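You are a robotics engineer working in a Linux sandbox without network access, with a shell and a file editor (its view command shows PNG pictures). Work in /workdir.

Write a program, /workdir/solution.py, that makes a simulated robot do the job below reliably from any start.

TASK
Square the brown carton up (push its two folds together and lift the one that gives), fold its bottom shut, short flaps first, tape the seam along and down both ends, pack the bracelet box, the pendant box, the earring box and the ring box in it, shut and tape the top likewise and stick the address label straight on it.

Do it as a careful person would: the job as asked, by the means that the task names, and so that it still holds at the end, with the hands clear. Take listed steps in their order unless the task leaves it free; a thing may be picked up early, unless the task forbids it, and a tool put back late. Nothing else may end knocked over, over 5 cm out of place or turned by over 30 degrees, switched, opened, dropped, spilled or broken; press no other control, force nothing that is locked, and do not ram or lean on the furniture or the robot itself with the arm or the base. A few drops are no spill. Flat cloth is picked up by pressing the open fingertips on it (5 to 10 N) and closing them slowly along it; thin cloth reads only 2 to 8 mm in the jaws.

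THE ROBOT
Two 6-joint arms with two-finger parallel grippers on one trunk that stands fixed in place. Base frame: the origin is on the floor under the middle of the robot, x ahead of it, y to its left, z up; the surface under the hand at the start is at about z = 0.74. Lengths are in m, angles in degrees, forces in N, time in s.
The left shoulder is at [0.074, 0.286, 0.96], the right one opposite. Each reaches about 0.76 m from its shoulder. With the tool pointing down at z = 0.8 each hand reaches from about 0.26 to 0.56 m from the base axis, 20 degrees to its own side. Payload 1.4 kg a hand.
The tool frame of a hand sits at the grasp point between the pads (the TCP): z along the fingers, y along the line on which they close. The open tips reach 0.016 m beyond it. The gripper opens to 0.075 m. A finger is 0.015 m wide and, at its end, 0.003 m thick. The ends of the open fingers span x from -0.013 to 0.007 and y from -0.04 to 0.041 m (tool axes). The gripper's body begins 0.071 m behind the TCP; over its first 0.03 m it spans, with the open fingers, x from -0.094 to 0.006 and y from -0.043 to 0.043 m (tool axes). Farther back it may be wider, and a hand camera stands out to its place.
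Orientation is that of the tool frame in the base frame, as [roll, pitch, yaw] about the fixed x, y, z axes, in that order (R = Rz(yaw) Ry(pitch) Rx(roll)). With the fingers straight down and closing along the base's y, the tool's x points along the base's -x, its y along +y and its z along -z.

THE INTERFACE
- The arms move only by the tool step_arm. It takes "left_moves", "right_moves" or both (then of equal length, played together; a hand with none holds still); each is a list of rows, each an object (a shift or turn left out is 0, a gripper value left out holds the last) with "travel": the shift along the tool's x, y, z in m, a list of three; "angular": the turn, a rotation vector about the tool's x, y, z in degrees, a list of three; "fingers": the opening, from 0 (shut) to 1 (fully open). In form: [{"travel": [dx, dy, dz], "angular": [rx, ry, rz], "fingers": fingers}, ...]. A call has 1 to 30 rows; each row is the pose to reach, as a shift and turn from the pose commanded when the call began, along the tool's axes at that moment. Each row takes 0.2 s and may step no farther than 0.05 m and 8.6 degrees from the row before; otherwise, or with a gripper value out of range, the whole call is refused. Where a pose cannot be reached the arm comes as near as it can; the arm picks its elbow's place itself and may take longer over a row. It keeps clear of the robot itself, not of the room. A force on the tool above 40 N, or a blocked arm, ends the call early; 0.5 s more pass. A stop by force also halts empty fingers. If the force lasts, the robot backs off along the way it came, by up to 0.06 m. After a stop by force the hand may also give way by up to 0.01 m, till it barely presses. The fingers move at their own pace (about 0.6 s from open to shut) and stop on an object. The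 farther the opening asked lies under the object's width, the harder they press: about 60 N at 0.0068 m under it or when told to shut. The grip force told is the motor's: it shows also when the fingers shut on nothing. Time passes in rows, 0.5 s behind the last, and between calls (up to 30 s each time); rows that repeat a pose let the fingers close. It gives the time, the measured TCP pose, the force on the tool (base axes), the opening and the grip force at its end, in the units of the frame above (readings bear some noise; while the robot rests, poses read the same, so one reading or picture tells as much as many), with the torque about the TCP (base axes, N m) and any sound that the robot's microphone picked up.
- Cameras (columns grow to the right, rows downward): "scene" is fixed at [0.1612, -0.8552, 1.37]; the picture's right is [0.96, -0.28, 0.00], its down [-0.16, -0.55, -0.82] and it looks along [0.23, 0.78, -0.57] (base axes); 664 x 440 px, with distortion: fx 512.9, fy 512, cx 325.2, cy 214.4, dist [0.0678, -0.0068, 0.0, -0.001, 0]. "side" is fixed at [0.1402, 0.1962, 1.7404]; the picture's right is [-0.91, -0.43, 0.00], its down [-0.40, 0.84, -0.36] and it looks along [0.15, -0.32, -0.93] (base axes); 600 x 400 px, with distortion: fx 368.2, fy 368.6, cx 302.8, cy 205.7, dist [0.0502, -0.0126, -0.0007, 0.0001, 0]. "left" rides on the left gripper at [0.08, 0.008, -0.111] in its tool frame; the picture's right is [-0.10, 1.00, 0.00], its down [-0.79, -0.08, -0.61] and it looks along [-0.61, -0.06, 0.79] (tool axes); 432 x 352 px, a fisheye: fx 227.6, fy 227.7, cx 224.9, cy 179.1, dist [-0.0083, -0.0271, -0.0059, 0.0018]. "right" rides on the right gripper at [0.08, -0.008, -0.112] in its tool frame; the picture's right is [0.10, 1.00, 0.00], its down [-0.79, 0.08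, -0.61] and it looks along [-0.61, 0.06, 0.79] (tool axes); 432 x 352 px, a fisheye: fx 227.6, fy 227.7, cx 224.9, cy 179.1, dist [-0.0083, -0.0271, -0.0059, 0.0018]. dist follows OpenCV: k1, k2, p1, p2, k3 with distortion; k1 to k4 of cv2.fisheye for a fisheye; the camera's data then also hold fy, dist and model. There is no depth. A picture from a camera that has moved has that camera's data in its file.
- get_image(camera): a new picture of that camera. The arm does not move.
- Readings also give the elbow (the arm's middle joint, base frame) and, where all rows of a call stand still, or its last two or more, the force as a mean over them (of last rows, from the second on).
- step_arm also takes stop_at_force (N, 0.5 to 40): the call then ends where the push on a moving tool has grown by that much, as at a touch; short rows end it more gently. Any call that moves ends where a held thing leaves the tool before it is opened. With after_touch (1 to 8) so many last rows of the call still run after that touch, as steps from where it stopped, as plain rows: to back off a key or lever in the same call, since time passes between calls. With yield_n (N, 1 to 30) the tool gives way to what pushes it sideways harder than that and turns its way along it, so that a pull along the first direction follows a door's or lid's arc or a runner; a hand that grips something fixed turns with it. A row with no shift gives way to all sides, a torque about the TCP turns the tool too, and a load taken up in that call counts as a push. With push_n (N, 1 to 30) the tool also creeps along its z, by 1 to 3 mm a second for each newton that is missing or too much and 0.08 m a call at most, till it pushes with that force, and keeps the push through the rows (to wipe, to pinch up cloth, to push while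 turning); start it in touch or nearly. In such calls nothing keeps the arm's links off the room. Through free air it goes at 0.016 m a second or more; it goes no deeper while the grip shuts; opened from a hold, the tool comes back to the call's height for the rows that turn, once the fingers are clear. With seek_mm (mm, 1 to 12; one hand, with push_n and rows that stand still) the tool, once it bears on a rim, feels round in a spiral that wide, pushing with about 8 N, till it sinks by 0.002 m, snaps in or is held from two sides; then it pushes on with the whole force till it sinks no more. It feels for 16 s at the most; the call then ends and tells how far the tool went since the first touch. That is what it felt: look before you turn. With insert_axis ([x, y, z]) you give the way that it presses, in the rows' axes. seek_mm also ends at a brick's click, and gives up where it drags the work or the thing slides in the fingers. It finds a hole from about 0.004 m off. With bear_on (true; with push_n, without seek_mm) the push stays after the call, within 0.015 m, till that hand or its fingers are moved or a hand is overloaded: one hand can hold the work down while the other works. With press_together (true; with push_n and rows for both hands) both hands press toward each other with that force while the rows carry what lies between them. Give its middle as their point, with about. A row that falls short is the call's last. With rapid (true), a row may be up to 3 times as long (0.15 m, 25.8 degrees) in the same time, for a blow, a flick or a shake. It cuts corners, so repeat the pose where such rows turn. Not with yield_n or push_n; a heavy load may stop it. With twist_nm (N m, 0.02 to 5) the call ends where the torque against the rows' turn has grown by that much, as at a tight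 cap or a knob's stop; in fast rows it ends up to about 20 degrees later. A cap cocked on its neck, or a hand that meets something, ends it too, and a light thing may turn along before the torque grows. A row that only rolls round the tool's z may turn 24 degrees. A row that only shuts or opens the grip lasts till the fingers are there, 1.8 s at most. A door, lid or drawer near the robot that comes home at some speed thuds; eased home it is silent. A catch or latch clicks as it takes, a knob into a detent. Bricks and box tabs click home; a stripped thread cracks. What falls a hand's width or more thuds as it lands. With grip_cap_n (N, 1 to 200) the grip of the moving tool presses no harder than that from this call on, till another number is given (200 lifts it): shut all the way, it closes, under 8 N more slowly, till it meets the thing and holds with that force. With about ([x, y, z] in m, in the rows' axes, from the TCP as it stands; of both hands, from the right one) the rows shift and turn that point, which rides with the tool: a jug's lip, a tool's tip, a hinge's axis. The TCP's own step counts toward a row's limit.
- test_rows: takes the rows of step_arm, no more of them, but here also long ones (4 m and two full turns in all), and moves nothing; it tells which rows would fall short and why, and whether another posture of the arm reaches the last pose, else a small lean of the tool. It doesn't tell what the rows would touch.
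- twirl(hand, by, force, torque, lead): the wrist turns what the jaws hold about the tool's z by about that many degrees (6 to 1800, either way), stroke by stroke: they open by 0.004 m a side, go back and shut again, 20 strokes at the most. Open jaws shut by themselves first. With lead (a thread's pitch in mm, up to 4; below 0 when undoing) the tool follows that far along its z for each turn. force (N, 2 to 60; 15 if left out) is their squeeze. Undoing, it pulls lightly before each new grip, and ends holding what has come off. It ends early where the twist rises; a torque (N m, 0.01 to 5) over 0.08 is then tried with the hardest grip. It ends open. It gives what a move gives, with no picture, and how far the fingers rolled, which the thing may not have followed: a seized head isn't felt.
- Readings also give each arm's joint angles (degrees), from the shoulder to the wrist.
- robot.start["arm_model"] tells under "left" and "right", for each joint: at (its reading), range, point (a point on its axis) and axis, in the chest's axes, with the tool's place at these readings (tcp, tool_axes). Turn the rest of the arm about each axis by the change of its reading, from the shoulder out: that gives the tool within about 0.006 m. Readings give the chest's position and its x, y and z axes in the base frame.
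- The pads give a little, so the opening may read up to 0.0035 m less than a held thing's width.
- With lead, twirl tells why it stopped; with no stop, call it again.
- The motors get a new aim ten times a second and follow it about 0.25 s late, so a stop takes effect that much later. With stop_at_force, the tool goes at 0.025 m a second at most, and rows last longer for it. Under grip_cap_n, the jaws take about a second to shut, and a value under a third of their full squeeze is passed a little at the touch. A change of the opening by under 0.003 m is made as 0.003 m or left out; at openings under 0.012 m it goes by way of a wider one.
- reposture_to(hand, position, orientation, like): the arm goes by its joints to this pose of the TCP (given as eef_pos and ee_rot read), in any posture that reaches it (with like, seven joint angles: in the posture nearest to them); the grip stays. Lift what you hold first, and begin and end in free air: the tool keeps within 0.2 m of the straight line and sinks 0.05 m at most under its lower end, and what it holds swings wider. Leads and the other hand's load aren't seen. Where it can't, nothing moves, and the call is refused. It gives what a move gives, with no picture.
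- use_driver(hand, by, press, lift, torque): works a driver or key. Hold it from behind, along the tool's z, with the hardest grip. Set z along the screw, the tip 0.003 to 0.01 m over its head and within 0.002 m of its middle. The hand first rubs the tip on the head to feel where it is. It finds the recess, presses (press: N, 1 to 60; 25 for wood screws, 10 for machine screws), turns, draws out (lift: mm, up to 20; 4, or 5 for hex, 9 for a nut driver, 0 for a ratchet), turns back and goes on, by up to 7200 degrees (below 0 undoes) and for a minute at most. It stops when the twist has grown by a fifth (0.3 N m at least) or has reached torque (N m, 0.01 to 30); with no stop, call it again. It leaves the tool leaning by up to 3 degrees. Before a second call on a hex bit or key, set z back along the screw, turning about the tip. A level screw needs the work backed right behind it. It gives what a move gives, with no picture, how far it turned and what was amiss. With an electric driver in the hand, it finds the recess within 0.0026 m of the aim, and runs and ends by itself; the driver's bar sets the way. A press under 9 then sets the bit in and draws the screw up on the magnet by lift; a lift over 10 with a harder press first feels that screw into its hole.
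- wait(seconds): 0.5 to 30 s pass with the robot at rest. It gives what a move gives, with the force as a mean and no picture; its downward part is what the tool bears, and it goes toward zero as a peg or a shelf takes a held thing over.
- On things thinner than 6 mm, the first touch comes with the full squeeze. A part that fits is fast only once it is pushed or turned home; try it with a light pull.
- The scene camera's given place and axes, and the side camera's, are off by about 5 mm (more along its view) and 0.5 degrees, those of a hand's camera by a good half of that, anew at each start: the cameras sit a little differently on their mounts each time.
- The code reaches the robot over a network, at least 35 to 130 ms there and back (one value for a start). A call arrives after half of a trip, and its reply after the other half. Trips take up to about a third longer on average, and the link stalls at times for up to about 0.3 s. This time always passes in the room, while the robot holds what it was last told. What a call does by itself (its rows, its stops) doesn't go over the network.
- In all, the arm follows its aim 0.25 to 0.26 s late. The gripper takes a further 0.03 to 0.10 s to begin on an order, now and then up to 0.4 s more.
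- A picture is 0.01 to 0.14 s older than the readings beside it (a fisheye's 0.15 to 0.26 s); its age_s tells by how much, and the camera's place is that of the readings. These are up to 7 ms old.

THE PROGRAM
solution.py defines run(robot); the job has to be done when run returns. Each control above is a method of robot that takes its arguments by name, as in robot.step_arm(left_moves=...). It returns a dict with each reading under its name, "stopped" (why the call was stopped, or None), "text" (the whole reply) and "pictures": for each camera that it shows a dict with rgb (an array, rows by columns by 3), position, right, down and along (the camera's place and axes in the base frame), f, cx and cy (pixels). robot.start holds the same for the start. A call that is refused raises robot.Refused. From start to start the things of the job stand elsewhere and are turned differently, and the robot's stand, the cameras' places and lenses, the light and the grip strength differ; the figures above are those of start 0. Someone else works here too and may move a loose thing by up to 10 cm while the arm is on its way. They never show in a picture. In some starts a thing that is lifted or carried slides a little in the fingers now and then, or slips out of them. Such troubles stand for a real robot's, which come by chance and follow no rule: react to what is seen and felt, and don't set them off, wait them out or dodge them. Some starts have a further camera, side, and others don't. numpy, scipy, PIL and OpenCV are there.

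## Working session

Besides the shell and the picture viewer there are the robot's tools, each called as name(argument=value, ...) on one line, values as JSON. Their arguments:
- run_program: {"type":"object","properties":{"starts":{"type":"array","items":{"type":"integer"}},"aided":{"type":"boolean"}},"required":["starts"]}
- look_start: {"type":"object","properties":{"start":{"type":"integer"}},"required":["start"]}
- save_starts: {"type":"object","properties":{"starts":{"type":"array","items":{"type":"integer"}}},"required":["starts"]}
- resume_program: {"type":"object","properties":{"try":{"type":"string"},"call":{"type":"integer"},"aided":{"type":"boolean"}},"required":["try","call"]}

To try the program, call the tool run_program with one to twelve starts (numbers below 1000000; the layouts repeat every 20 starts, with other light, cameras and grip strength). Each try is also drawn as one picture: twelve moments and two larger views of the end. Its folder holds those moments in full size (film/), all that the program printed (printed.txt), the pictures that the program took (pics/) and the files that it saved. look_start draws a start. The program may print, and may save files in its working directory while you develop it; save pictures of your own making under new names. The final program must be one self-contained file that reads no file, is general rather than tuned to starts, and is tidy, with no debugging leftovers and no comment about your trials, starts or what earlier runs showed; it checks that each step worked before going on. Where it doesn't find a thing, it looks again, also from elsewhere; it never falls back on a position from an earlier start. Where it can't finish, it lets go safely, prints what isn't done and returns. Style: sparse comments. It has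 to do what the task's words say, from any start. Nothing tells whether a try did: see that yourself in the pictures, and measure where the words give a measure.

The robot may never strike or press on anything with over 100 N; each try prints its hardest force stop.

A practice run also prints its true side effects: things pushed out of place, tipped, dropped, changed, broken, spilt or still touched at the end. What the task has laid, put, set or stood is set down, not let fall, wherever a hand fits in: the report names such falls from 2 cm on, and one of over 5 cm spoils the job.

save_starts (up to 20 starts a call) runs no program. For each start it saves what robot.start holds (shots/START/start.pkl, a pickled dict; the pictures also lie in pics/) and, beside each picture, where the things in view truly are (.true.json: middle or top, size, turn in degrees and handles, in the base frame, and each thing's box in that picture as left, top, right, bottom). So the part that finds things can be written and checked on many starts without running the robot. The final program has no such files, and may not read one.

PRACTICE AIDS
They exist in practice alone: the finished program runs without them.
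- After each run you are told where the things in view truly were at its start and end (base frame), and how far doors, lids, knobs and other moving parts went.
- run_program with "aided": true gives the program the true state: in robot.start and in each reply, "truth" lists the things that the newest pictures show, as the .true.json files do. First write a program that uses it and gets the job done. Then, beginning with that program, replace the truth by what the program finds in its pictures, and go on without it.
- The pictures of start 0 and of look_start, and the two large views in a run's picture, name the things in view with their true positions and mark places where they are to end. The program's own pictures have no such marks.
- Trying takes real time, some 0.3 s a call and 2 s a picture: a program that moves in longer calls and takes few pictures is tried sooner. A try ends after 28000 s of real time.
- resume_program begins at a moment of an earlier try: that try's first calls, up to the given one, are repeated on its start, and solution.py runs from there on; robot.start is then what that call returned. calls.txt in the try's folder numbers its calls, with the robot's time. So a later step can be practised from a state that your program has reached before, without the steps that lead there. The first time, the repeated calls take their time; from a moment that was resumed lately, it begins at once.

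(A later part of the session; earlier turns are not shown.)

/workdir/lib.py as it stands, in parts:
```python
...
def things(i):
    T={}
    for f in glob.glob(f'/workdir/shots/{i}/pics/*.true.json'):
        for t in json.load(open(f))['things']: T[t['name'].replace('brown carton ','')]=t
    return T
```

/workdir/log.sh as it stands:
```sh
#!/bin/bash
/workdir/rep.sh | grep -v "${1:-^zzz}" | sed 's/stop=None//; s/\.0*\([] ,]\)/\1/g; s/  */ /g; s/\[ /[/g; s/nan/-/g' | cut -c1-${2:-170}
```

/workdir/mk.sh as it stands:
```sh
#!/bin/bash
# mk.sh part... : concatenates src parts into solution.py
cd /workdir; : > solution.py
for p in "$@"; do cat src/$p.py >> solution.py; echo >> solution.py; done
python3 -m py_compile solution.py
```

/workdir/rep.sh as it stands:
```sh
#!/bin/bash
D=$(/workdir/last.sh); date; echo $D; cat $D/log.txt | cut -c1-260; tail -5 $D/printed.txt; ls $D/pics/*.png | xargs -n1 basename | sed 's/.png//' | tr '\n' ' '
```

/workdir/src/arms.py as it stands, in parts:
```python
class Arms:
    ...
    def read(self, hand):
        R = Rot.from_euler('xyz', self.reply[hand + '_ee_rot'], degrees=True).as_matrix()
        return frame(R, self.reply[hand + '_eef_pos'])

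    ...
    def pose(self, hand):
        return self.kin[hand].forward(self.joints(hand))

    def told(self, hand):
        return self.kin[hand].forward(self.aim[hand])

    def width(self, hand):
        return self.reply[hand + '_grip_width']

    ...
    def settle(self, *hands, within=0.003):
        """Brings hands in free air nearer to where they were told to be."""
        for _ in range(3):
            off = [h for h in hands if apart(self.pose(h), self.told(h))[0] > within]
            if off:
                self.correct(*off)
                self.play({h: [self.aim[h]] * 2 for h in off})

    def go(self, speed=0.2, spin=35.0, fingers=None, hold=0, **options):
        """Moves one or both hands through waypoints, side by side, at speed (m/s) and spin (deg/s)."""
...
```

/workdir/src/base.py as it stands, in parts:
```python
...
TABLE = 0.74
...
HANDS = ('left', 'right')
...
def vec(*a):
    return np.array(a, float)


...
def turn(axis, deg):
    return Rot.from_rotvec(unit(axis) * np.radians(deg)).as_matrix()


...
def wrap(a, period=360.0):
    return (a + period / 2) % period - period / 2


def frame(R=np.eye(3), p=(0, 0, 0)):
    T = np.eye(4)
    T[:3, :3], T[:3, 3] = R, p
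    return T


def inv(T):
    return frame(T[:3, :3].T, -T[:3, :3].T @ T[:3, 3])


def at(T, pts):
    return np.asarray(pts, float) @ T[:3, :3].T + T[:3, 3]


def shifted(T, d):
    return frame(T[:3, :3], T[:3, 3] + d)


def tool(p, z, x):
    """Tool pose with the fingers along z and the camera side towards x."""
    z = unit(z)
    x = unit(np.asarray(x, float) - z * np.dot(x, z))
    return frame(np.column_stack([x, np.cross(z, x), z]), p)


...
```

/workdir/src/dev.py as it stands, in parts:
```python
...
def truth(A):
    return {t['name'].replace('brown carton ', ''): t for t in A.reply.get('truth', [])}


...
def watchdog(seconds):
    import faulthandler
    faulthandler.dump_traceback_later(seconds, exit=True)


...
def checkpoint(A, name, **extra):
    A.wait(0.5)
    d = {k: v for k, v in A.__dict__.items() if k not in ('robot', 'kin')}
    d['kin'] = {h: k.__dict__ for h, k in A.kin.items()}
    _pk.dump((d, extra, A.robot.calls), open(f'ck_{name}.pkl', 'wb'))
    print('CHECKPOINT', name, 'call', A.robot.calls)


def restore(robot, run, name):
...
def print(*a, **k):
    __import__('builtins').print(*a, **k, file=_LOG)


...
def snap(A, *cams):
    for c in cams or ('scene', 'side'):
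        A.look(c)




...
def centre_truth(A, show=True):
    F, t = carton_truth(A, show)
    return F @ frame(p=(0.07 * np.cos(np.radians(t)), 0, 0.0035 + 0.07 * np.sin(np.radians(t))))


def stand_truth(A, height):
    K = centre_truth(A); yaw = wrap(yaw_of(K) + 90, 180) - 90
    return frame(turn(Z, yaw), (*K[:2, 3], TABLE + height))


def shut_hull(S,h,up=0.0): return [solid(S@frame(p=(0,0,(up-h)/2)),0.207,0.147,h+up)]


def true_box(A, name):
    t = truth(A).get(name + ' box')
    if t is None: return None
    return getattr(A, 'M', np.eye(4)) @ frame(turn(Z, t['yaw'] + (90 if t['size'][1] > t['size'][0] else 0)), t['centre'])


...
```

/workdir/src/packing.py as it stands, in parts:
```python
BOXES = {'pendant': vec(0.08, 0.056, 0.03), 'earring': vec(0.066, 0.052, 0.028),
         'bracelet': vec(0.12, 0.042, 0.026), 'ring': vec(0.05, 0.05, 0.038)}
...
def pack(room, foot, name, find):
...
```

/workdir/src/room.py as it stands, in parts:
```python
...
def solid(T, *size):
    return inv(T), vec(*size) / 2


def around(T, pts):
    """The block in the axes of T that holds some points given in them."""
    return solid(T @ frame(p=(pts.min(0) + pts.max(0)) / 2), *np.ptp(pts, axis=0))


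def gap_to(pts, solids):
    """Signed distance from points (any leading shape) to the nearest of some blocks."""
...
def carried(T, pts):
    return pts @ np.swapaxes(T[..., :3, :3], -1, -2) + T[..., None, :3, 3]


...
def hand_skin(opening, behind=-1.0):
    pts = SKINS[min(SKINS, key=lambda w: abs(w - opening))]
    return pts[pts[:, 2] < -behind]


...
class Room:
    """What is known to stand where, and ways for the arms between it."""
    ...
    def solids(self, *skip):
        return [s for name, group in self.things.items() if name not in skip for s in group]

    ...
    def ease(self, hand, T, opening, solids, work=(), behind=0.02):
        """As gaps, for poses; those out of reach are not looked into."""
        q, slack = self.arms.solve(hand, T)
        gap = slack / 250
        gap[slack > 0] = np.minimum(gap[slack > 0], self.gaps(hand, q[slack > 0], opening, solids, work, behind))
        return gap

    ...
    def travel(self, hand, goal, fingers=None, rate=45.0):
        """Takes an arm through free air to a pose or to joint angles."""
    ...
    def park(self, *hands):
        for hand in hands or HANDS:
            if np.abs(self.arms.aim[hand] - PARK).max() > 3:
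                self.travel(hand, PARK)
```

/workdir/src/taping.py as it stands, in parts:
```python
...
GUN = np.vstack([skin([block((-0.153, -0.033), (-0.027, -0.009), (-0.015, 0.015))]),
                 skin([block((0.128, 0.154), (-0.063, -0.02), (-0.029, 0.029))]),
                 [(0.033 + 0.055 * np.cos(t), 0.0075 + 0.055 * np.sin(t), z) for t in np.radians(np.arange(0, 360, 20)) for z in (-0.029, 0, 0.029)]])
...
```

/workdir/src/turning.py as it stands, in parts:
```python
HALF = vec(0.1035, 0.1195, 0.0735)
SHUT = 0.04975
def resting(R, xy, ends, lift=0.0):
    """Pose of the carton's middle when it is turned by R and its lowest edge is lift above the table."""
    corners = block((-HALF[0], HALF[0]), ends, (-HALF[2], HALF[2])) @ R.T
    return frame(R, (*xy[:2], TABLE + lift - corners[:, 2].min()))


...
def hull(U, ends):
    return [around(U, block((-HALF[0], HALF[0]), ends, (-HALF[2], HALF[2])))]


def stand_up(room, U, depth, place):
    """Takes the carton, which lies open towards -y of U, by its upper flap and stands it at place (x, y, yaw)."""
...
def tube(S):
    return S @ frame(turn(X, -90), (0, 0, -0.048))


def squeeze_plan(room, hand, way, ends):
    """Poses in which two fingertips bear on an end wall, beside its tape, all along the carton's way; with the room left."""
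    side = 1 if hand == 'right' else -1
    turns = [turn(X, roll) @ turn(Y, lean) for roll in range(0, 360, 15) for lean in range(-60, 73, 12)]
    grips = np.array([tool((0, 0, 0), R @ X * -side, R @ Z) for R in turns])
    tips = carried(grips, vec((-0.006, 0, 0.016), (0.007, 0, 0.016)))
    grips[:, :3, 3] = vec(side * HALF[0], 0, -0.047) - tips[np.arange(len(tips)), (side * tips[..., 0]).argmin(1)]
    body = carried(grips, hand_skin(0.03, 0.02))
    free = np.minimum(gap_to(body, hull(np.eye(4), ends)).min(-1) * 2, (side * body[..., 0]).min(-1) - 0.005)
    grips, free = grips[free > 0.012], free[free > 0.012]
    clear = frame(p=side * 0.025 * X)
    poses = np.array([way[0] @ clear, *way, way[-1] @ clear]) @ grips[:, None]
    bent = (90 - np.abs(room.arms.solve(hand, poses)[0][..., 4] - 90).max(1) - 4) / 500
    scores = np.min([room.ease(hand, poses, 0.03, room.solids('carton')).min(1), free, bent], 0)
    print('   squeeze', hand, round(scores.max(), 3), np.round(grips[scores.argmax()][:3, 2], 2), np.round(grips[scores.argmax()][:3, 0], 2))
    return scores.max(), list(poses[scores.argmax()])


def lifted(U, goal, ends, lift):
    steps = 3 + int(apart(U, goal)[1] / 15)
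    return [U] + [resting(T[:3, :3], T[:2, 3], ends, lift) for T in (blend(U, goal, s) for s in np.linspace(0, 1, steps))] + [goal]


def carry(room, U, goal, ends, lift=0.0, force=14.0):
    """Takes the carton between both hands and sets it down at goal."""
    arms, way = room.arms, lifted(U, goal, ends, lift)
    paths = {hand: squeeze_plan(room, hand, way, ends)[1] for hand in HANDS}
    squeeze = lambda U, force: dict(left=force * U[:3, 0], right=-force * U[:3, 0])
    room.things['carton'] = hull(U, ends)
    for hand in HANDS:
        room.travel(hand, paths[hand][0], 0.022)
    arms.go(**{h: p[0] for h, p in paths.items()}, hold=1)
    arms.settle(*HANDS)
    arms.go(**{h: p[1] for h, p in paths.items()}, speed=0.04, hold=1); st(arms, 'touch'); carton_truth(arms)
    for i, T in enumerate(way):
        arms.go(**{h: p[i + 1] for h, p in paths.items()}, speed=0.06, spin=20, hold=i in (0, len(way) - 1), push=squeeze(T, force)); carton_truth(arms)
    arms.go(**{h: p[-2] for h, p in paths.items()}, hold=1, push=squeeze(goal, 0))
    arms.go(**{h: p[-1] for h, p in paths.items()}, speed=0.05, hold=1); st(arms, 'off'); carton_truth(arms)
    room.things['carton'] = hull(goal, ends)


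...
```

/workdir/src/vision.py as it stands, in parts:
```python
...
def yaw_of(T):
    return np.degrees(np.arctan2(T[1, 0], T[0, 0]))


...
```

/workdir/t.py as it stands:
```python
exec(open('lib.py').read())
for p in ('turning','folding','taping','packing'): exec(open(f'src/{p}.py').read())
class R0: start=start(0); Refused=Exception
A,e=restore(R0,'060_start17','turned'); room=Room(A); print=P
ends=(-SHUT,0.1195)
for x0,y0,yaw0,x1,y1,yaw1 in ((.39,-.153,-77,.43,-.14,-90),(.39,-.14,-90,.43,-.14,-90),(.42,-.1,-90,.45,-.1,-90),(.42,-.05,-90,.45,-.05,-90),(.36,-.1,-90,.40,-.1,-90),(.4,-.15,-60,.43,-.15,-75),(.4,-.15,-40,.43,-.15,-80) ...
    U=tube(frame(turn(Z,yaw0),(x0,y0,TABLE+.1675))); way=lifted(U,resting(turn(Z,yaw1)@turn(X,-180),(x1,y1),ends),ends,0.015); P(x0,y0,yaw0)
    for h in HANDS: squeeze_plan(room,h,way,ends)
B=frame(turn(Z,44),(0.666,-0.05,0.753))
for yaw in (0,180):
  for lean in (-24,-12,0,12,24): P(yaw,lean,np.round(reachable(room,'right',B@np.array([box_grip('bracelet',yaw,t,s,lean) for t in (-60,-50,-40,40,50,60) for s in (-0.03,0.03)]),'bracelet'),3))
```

```bash
cd /workdir; ./log.sh route 150 | sed 's/skew.*//'
```

```text
/workdir/runs/068_start17
 carton c[0.39 -0.153 0.859] rpy[-89.9 0 -77.2] 
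 squeeze left 0.026 [0.91 0.29 0.29] [-0.41 0.65 0.65]
 squeeze right 0.024 [-0.5 0.22 0.84] [-0.87 -0.13 -0.48]
[580.4] touch | l p[0.318 -0.049 0.857] lag[1 0 -3] 0.2d F[-1 5 4] w22.1 | r p[0.358 -0.282 0.86 ] lag[-3 1 -2] 0.9d F[-1 -4 3] w22.1
 carton c[0.39 -0.152 0.859] rpy[-90 -0 -77.1] 
 carton c[0.391 -0.148 0.859] rpy[-90 0 -75.4] 
 carton c[0.392 -0.147 0.859] rpy[-90 -0 -74.4] 
 carton c[0.392 -0.151 0.859] rpy[-90 -0 -74] 
 carton c[0.389 -0.149 0.859] rpy[-89.8 0 -74.5] 
 carton c[0.385 -0.144 0.859] rpy[-90 -0 -75.2] 
 carton c[0.385 -0.144 0.859] rpy[-90 -0 -75.2] 
 carton c[0.385 -0.144 0.859] rpy[-90 -0 -75.2] 
 carton c[0.385 -0.144 0.859] rpy[-90 -0 -75.2] 
 carton c[0.394 -0.142 0.859] rpy[-90.2 -0 -75.7] 
 carton c[0.409 -0.139 0.858] rpy[-91.1 0 -75.7] 
 carton c[0.412 -0.138 0.857] rpy[-91.5 -0 -75.7] 
[595.9] off | l p[0.439 0.007 0.865] lag[8 2 4] 1.5d F[-1 -1 2] w22.1 | r p[0.442 -0.265 0.924] lag[10 18 54] 11.8d F[-4 1 14] w21.8
 carton c[0.413 -0.158 0.872] rpy[-90.8 9.2 -76.1] 
 carton c[0.409 -0.158 0.859] rpy[-90.1 -0 -90.5] 
CHECKPOINT lying call 366
 File "solution.py", line 1434, in run
 assert K[2,3]<0.83
 ^^^^^^^^^^^
AssertionError
396_side 397_side 398_side 399_side 400_side 424_side 425_scene 
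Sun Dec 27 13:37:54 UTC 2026
```

```bash
cd /workdir; sed -i 's/def squeeze_plan(room, hand, way, ends):/def squeeze_plan(room, hand, way, ends, spot=(-0.018, 0)):/; s/vec(side \* HALF\[0\], 0, -0.047)/vec(side * HALF[0], *spot)/' src/turning.py
cat > src/x.py <<'E'
def run(robot):
    watchdog(600)
    A,e=restore(robot,'060_start17','turned'); room=Room(A); H=0.1675
    def see(up):
        snap(A,'side'); S=stand_truth(A,H); room.things['carton']=shut_hull(S,H,up); return S
    ends=(-SHUT,0.1195); S=see(0)
    sq=lambda U,f: dict(left=f*U[:3,0],right=-f*U[:3,0])
    def rel(tag=''):
        K=centre_truth(A,False); w=A.width('left')/2; print(tag,np.round(K[:3,3]*1000),np.round(Rot.from_matrix(K[:3,:3]).as_euler('xyz',degrees=True)),*[np.round(at(inv(K)@A.pose(h),[(0,-w,.016),(0,w,.016)])*1000).ravel() for h in HANDS], np.round(A.force('left')),np.round(A.force('right')))
        return K
    for n,(spot,force) in enumerate((((0.028,0),14),((-0.018,-0.04),14),((-0.018,-0.04),6),((-0.018,0),6),((-0.018,0),14))):
        U=tube(stand_truth(A,H)); print(spot,force)
        way=lifted(U,resting(turn(Z,-90)@turn(X,-180),(0.43,-0.14),ends),ends,0.02)
        paths={h:squeeze_plan(room,h,way,ends,spot)[1] for h in HANDS}
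        grips={h:inv(U)@paths[h][1] for h in HANDS}
        if not n:
            for h in HANDS: room.travel(h,paths[h][0],0.018)
        A.go(**{h:p[0] for h,p in paths.items()},speed=0.08,hold=1); A.settle(*HANDS)
        A.go(**{h:p[1] for h,p in paths.items()},speed=0.04,hold=1)
        to=lambda T,**k: A.go(**{h:T@g for h,g in grips.items()},speed=0.06,spin=20,push=sq(T,force),**k)
        to(U,hold=1); rel()
        to(shifted(U,0.03*Z),hold=1); rel('up')
        if n==4:
            for T in way[2:]: to(T); rel('turn')
            break
        to(U,hold=1); rel('down')
        A.go(**{h:A.told(h) for h in HANDS},hold=1,push=sq(U,0))
        A.go(**{h:p[0] for h,p in paths.items()},speed=0.05,hold=1)
E
./mk.sh base arms vision survey room carton turning folding taping packing dev x
```

```text
(no output)
```

resume_program(try="060_start17", call=336, aided=true)

```text
start 17: the program ran to its end; ended at 644 s after 58 calls; force stops 0; side effects: parcel back is still touched; parcel back bottom is still touched; picture: runs/069_start17/film.png
truly, at the start (base frame, m): brown carton middle [0.468, -0.131, 0.742], turned -91.0 degrees; bracelet box middle [0.666, -0.05, 0.753], turned 44.0 degrees; brown carton inside top [0.426, -0.131, 0.813], turned -91.0 degrees; pendant box middle [0.543, 0.116, 0.755], turned 130.0 degrees; earring box middle [0.398, 0.126, 0.754], turned -22.0 degrees; ring box middle [0.356, 0.236, 0.759], turned -83.0 degrees; address label middle [0.639, 0.101, 0.815], turned -88.0 degrees; brown carton front bottom flap middle [0.384, -0.13, 0.742], turned to 0.0 degrees (shut 90.0, open 0.0); brown carton left bottom flap middle [0.389, -0.1, 0.748], turned to 0.0 degrees (shut 90.0, open 0.0); brown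 carton back bottom flap middle [0.382, -0.27, 0.751], turned to 0.0 degrees (shut 90.0, open 0.0); care box middle [0.475, 0.455, 0.755], turned -90.0 degrees; brown carton left wall middle [0.469, -0.101, 0.748], turned to 2.0 degrees (shut 90.0, open 0.0); brown carton right bottom flap middle [0.386, -0.3, 0.744], turned to -0.0 degrees (shut 90.0, open 0.0); brown carton back wall middle [0.466, -0.271, 0.751], turned to 178.0 degrees (shut 90.0, open 0.0); brown carton right wall middle [0.466, -0.302, 0.744], turned to 2.0 degrees (shut 90.0, open 0.0); brown carton left top flap middle [0.549, -0.103, 0.748], turned to 0.0 degrees (shut 90.0, open 0.0)
truly, at the end (base frame, m): brown carton middle [0.319, -0.177, 0.859], turned -61.0 degrees; bracelet box middle [0.666, -0.05, 0.753], turned 44.0 degrees; brown carton inside top [0.382, -0.142, 0.901], turned -61.0 degrees; pendant box middle [0.543, 0.116, 0.755], turned 130.0 degrees; earring box middle [0.398, 0.126, 0.754], turned -22.0 degrees; ring box middle [0.356, 0.236, 0.759], turned -83.0 degrees; address label middle [0.639, 0.101, 0.815], turned -88.0 degrees; brown carton right bottom flap middle [0.417, -0.202, 0.903], turned to 89.8 degrees (shut 90.0, open 0.0); brown carton back bottom flap middle [0.417, -0.13, 0.907], turned to 90.1 degrees (shut 90.0, open 0.0); brown carton back wall middle [0.448, -0.112, 0.859], turned to 92.7 degrees (shut 90.0, open 0.0); brown carton right wall middle [0.433, -0.234, 0.859], turned to 87.3 degrees (shut 90.0, open 0.0); brown carton left bottom flap middle [0.35, -0.087, 0.903], turned to 89.8 degrees (shut 90.0, open 0.0); brown carton left wall middle [0.334, -0.056, 0.859], turned to 87.3 degrees (shut 90.0, open 0.0); brown carton front bottom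 flap middle [0.351, -0.159, 0.907], turned to 90.1 degrees (shut 90.0, open 0.0); brown carton back top flap middle [0.45, -0.111, 0.775], turned to -4.9 degrees (shut 90.0, open 0.0); brown carton right top flap middle [0.433, -0.234, 0.779], turned to -0.0 degrees (shut 90.0, open 0.0)
truly, parts that move: brown carton front bottom flap turns from 90 (shut) to 0 (open) degrees: 0 at the start, 0 to 90.1 on the way, 90.1 at the end; brown carton left bottom flap turns from 90 (shut) to 0 (open) degrees: 0 at the start, 0 to 89.9 on the way, 89.8 at the end; brown carton back bottom flap turns from 90 (shut) to 0 (open) degrees: 0 at the start, 0 to 90.2 on the way, 90.1 at the end; brown carton left wall turns from 90 (shut) to 0 (open) degrees: 2 at the start, 2 to 87.3 on the way, 87.3 at the end; brown carton right bottom flap turns from 90 (shut) to 0 (open) degrees: -0 at the start, -0 to 89.9 on the way, 89.8 at the end; brown carton back wall turns from 90 (shut) to 0 (open) degrees: 178 at the start, 92.7 to 178 on the way, 92.7 at the end; brown carton right wall turns from 90 (shut) to 0 (open) degrees: 2 at the start, 2 to 87.3 on the way, 87.3 at the end; brown carton left top flap turns from 90 (shut) to 0 (open) degrees: 0 at the start, 0 to 0 on the way, 0 at the end
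```

```bash
cd /workdir; ./log.sh 'route\|carton c' 150 | sed 's/skew.*//'
```

```text
/workdir/runs/069_start17
(0.028, 0) 14
 squeeze left 0.024 [0.91 0.29 0.29] [-0.41 0.65 0.65]
 squeeze right 0.036 [-0.5 0.22 0.84] [-0.87 -0.13 -0.48]
 [393 -152 859] [-90 -0 -75] [-99 37 -1 -99 24 11] [108 39 -6 108 22 -2] [-2 12 -7] [-2 -8 4]
up [393 -150 859] [-90 0 -75] [-100 14 -3 -99 1 10] [106 10 -9 106 -8 -4] [3 4 -7] [5 -6 -6]
down [393 -151 859] [-90 -0 -75] [-100 43 -4 -99 31 9] [107 40 -8 107 22 -3] [-4 12 6] [0 -7 5]
(-0.018, -0.04) 14
 squeeze left 0.026 [0.81 0.29 0.51] [-0.59 0.4 0.7 ]
 squeeze right 0.019 [-0.5 0.22 0.84] [-0.87 -0.13 -0.48]
 [394 -147 859] [-90 0 -72] [-103 -6 -41 -103 -22 -32] [106 -11 -47 106 -29 -42] [0 7 2] [1 -5 -5]
up [390 -148 859] [-90 0 -70] [-101 -36 -32 -100 -51 -23] [104 -41 -45 104 -58 -41] [-2 7 -7] [4 -3 -4]
down [396 -150 859] [-90 0 -71] [-102 -27 -32 -102 -43 -24] [103 -26 -48 102 -44 -45] [-6 11 9] [3 -7 12]
(-0.018, -0.04) 6
 squeeze left 0.026 [0.91 0.29 0.29] [-0.41 0.65 0.65]
 squeeze right 0.019 [-0.5 0.22 0.84] [-0.87 -0.13 -0.48]
 [394 -147 859] [-90 0 -70] [-103 -8 -42 -102 -21 -29] [107 -8 -43 107 -26 -38] [0 -1 -6] [-2 -2 3]
up [392 -147 859] [-90 -0 -69] [-103 -35 -37 -102 -48 -24] [105 -39 -42 105 -56 -37] [-2 3 -5] [1 -1 -5]
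down [398 -149 859] [-90 -0 -68] [-103 -20 -36 -103 -33 -24] [105 -5 -49 105 -22 -45] [-2 1 6] [0 -4 4]
(-0.018, 0) 6
 squeeze left 0.029 [0.81 0.29 0.51] [-0.59 0.4 0.7 ]
 squeeze right 0.029 [-0.5 0.22 0.84] [-0.87 -0.13 -0.48]
 [398 -145 859] [-90 -0 -67] [-103 -7 -2 -102 -23 7] [109 -8 -3 109 -26 2] [2 -0 -5] [1 -4 -4]
up [404 -143 859] [-90 0 -64] [-102 -36 -2 -101 -52 7] [107 -38 -14 108 -56 -9] [0 4 -6] [2 -1 -5]
down [408 -144 859] [-90 0 -64] [-103 -16 -4 -103 -31 5] [106 -4 -19 106 -21 -14] [-1 1 5] [2 -5 4]
(-0.018, 0) 14
 squeeze left 0.029 [0.81 0.29 0.51] [-0.59 0.4 0.7 ]
 squeeze right 0.027 [-0.5 0.22 0.84] [-0.87 -0.13 -0.48]
 [407 -140 859] [-90 0 -63] [-102 -10 -1 -102 -25 8] [108 -6 -5 108 -23 0] [-2 12 -5] [7 -11 -6]
up [406 -143 859] [-90 -0 -58] [-102 -31 3 -100 -47 12] [106 -40 -8 106 -58 -4] [-5 8 -6] [4 -4 -4]
turn [403 -141 859] [-90 -0 -59] [-101 -35 9 -97 -49 21] [108 -43 -4 109 -59 3] [-4 7 -5] [4 -7 -4]
turn [401 -136 859] [-90 -0 -60] [-62 -87 5 -58 -98 19] [84 -58 -6 88 -72 4] [-2 -2 -4] [-1 1 -3]
turn [400 -136 859] [-90 0 -60] [-59 -86 19 -54 -95 34] [83 -59 -8 88 -72 5] [-6 5 -1] [-7 2 0]
turn [400 -137 859] [-90 0 -60] [-61 -75 29 -55 -80 45] [83 -59 -6 88 -68 9] [-7 5 -2] [-8 2 1]
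turn [400 -137 859] [-90 0 -60] [-58 -64 40 -50 -66 56] [83 -58 -3 89 -65 13] [-8 4 -2] [-8 3 3]
turn [400 -137 859] [-90 0 -60] [-48 -59 49 -39 -57 65] [79 -57 2 87 -60 18] [-8 4 0] [-6 2 5]
turn [399 -138 859] [-90 0 -60] [-38 -55 58 -27 -51 73] [76 -57 12 84 -57 28] [-8 3 5] [-8 2 10]
turn [398 -139 859] [-90 0 -60] [-35 -53 59 -24 -45 71] [72 -60 22 81 -57 38] [-10 2 10] [-6 2 18]
turn [394 -141 859] [-90 0 -60] [-36 -53 58 -24 -45 70] [71 -58 33 81 -55 49] [0 2 18] [2 -0 24]
396_side 
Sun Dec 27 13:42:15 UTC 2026
```

```bash
cd /workdir; python3 - <<'E'
s=open('src/turning.py').read()
a=s.index('def squeeze_plan'); b=s.index('def lifted')
s=s[:a]+'''def squeeze_plan(room, hand, way, ends):
    """Poses in which the open hand, astride a near corner, bears with one pad on an end wall; with the room left."""
    side = 1 if hand == 'right' else -1
    turns = [turn(X, -pitch) @ turn(Y, -side * inward) for pitch in range(-30, 41, 5) for inward in (30, 37, 45)]
    grips = np.array([tool(vec(side * HALF[0], -0.003, -0.048) - R @ vec(side * 0.0375, 0, 0.016), R @ Z, flip * R @ Y)
                      for R in turns for flip in (1, -1)])
    grips = grips[gap_to(carried(grips, hand_skin(0.075, 0.02)), hull(np.eye(4), ends)).min(-1) > 0.008]
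    clear = frame(p=(side * 0.02, 0, -0.012))
    poses = np.array([way[0] @ clear, *way, way[-1] @ clear]) @ grips[:, None]
    scores = room.ease(hand, poses, 0.075, room.solids('carton')).min(1)
    print('   squeeze', hand, len(grips), round(scores.max(), 3), np.round(grips[scores.argmax()][:3, 2], 2), np.round(grips[scores.argmax()][:3, 0], 2))
    return scores.max(), list(poses[scores.argmax()])


'''+s[b:]
s=s.replace("room.travel(hand, paths[hand][0], 0.022)","room.travel(hand, paths[hand][0], 0.075)")
open('src/turning.py','w').write(s)
E
cat > src/x.py <<'E'
def run(robot):
    watchdog(1500)
    A,e=restore(robot,'060_start17','turned'); room=Room(A); H=0.1675
    def see(up):
        snap(A,'side'); S=stand_truth(A,H); room.things['carton']=shut_hull(S,H,up); return S
    def find(name):
        snap(A,'side'); B=true_box(A,name); room.things[name]=[solid(B,*BOXES[name])]; return B
    S=see(0)
    for n in BOXES: find(n)
    t=truth(A)['address label']; L=A.M@frame(turn(Z,t['yaw']+90),t['centre'])
    room.things['feeder']=[solid(L@frame(p=(0.02,0,-0.0375)),0.142,0.12,0.075)]
    room.things['gun']=[around(A.M@frame(turn(Z,21),(0.509,-0.485,0.769)),GUN)]
    ends=(-SHUT,0.1195)
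    goal=resting(turn(Z,-90)@turn(X,-180),(0.43,-0.14),ends)
    carry(room,tube(S),goal,ends,0.015); room.park(); snap(A,'side','scene'); K=centre_truth(A); checkpoint(A,'lying')
    assert K[2,3]<0.83
    U=frame(turn(Z,wrap(yaw_of(K)+90,180)-90),K[:3,3])
    stand_up(room,U,SHUT,(0.36,-0.15,-65)); H=0.0995; S=see(0.072); checkpoint(A,'open')
    for n in BOXES:
        S=see(0.072)
        pack(room,frame(S[:3,:3],(*S[:2,3],TABLE)),n,find); room.park()
    S=see(0.072); checkpoint(A,'packed')
E
python3 t.py | head -21 | cut -c1-200; ./mk.sh base arms vision survey room carton turning folding taping packing dev x
```

```text
0.39 -0.153 -77
   squeeze left 87 -0.026 [0.71 0.06 0.7 ] [-0.    1.   -0.09]
   squeeze right 87 0.012 [-0.6   0.14  0.79] [ 0.    0.98 -0.17]
0.39 -0.14 -90
   squeeze left 87 -0.009 [0.71 0.12 0.7 ] [ 0.    0.98 -0.17]
   squeeze right 87 -0.028 [-0.71  0.18  0.68] [ 0.    0.97 -0.26]
0.42 -0.1 -90
   squeeze left 87 0.016 [0.71 0.18 0.68] [-0.    0.97 -0.26]
   squeeze right 87 -0.025 [-0.6   0.21  0.77] [-0.    0.97 -0.26]
0.42 -0.05 -90
   squeeze left 87 0.012 [0.71 0.24 0.66] [-0.    0.94 -0.34]
   squeeze right 87 -0.013 [-0.71  0.18  0.68] [ 0.    0.97 -0.26]
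0.36 -0.1 -90
   squeeze left 87 -0.026 [0.71 0.41 0.58] [-0.    0.82 -0.57]
   squeeze right 87 -0.029 [-0.71  0.3   0.64] [ 0.    0.91 -0.42]
0.4 -0.15 -60
   squeeze left 87 -0.015 [0.71 0.41 0.58] [ 0.   -0.82  0.57]
   squeeze right 87 -0.034 [-0.5   0.08  0.86] [ 0.    1.   -0.09]
0.4 -0.15 -40
   squeeze left 87 -0.025 [0.71 0.45 0.54] [-0.    0.77 -0.64]
   squeeze right 87 -0.096 [-0.5   0.15  0.85] [-0.    0.98 -0.17]
```

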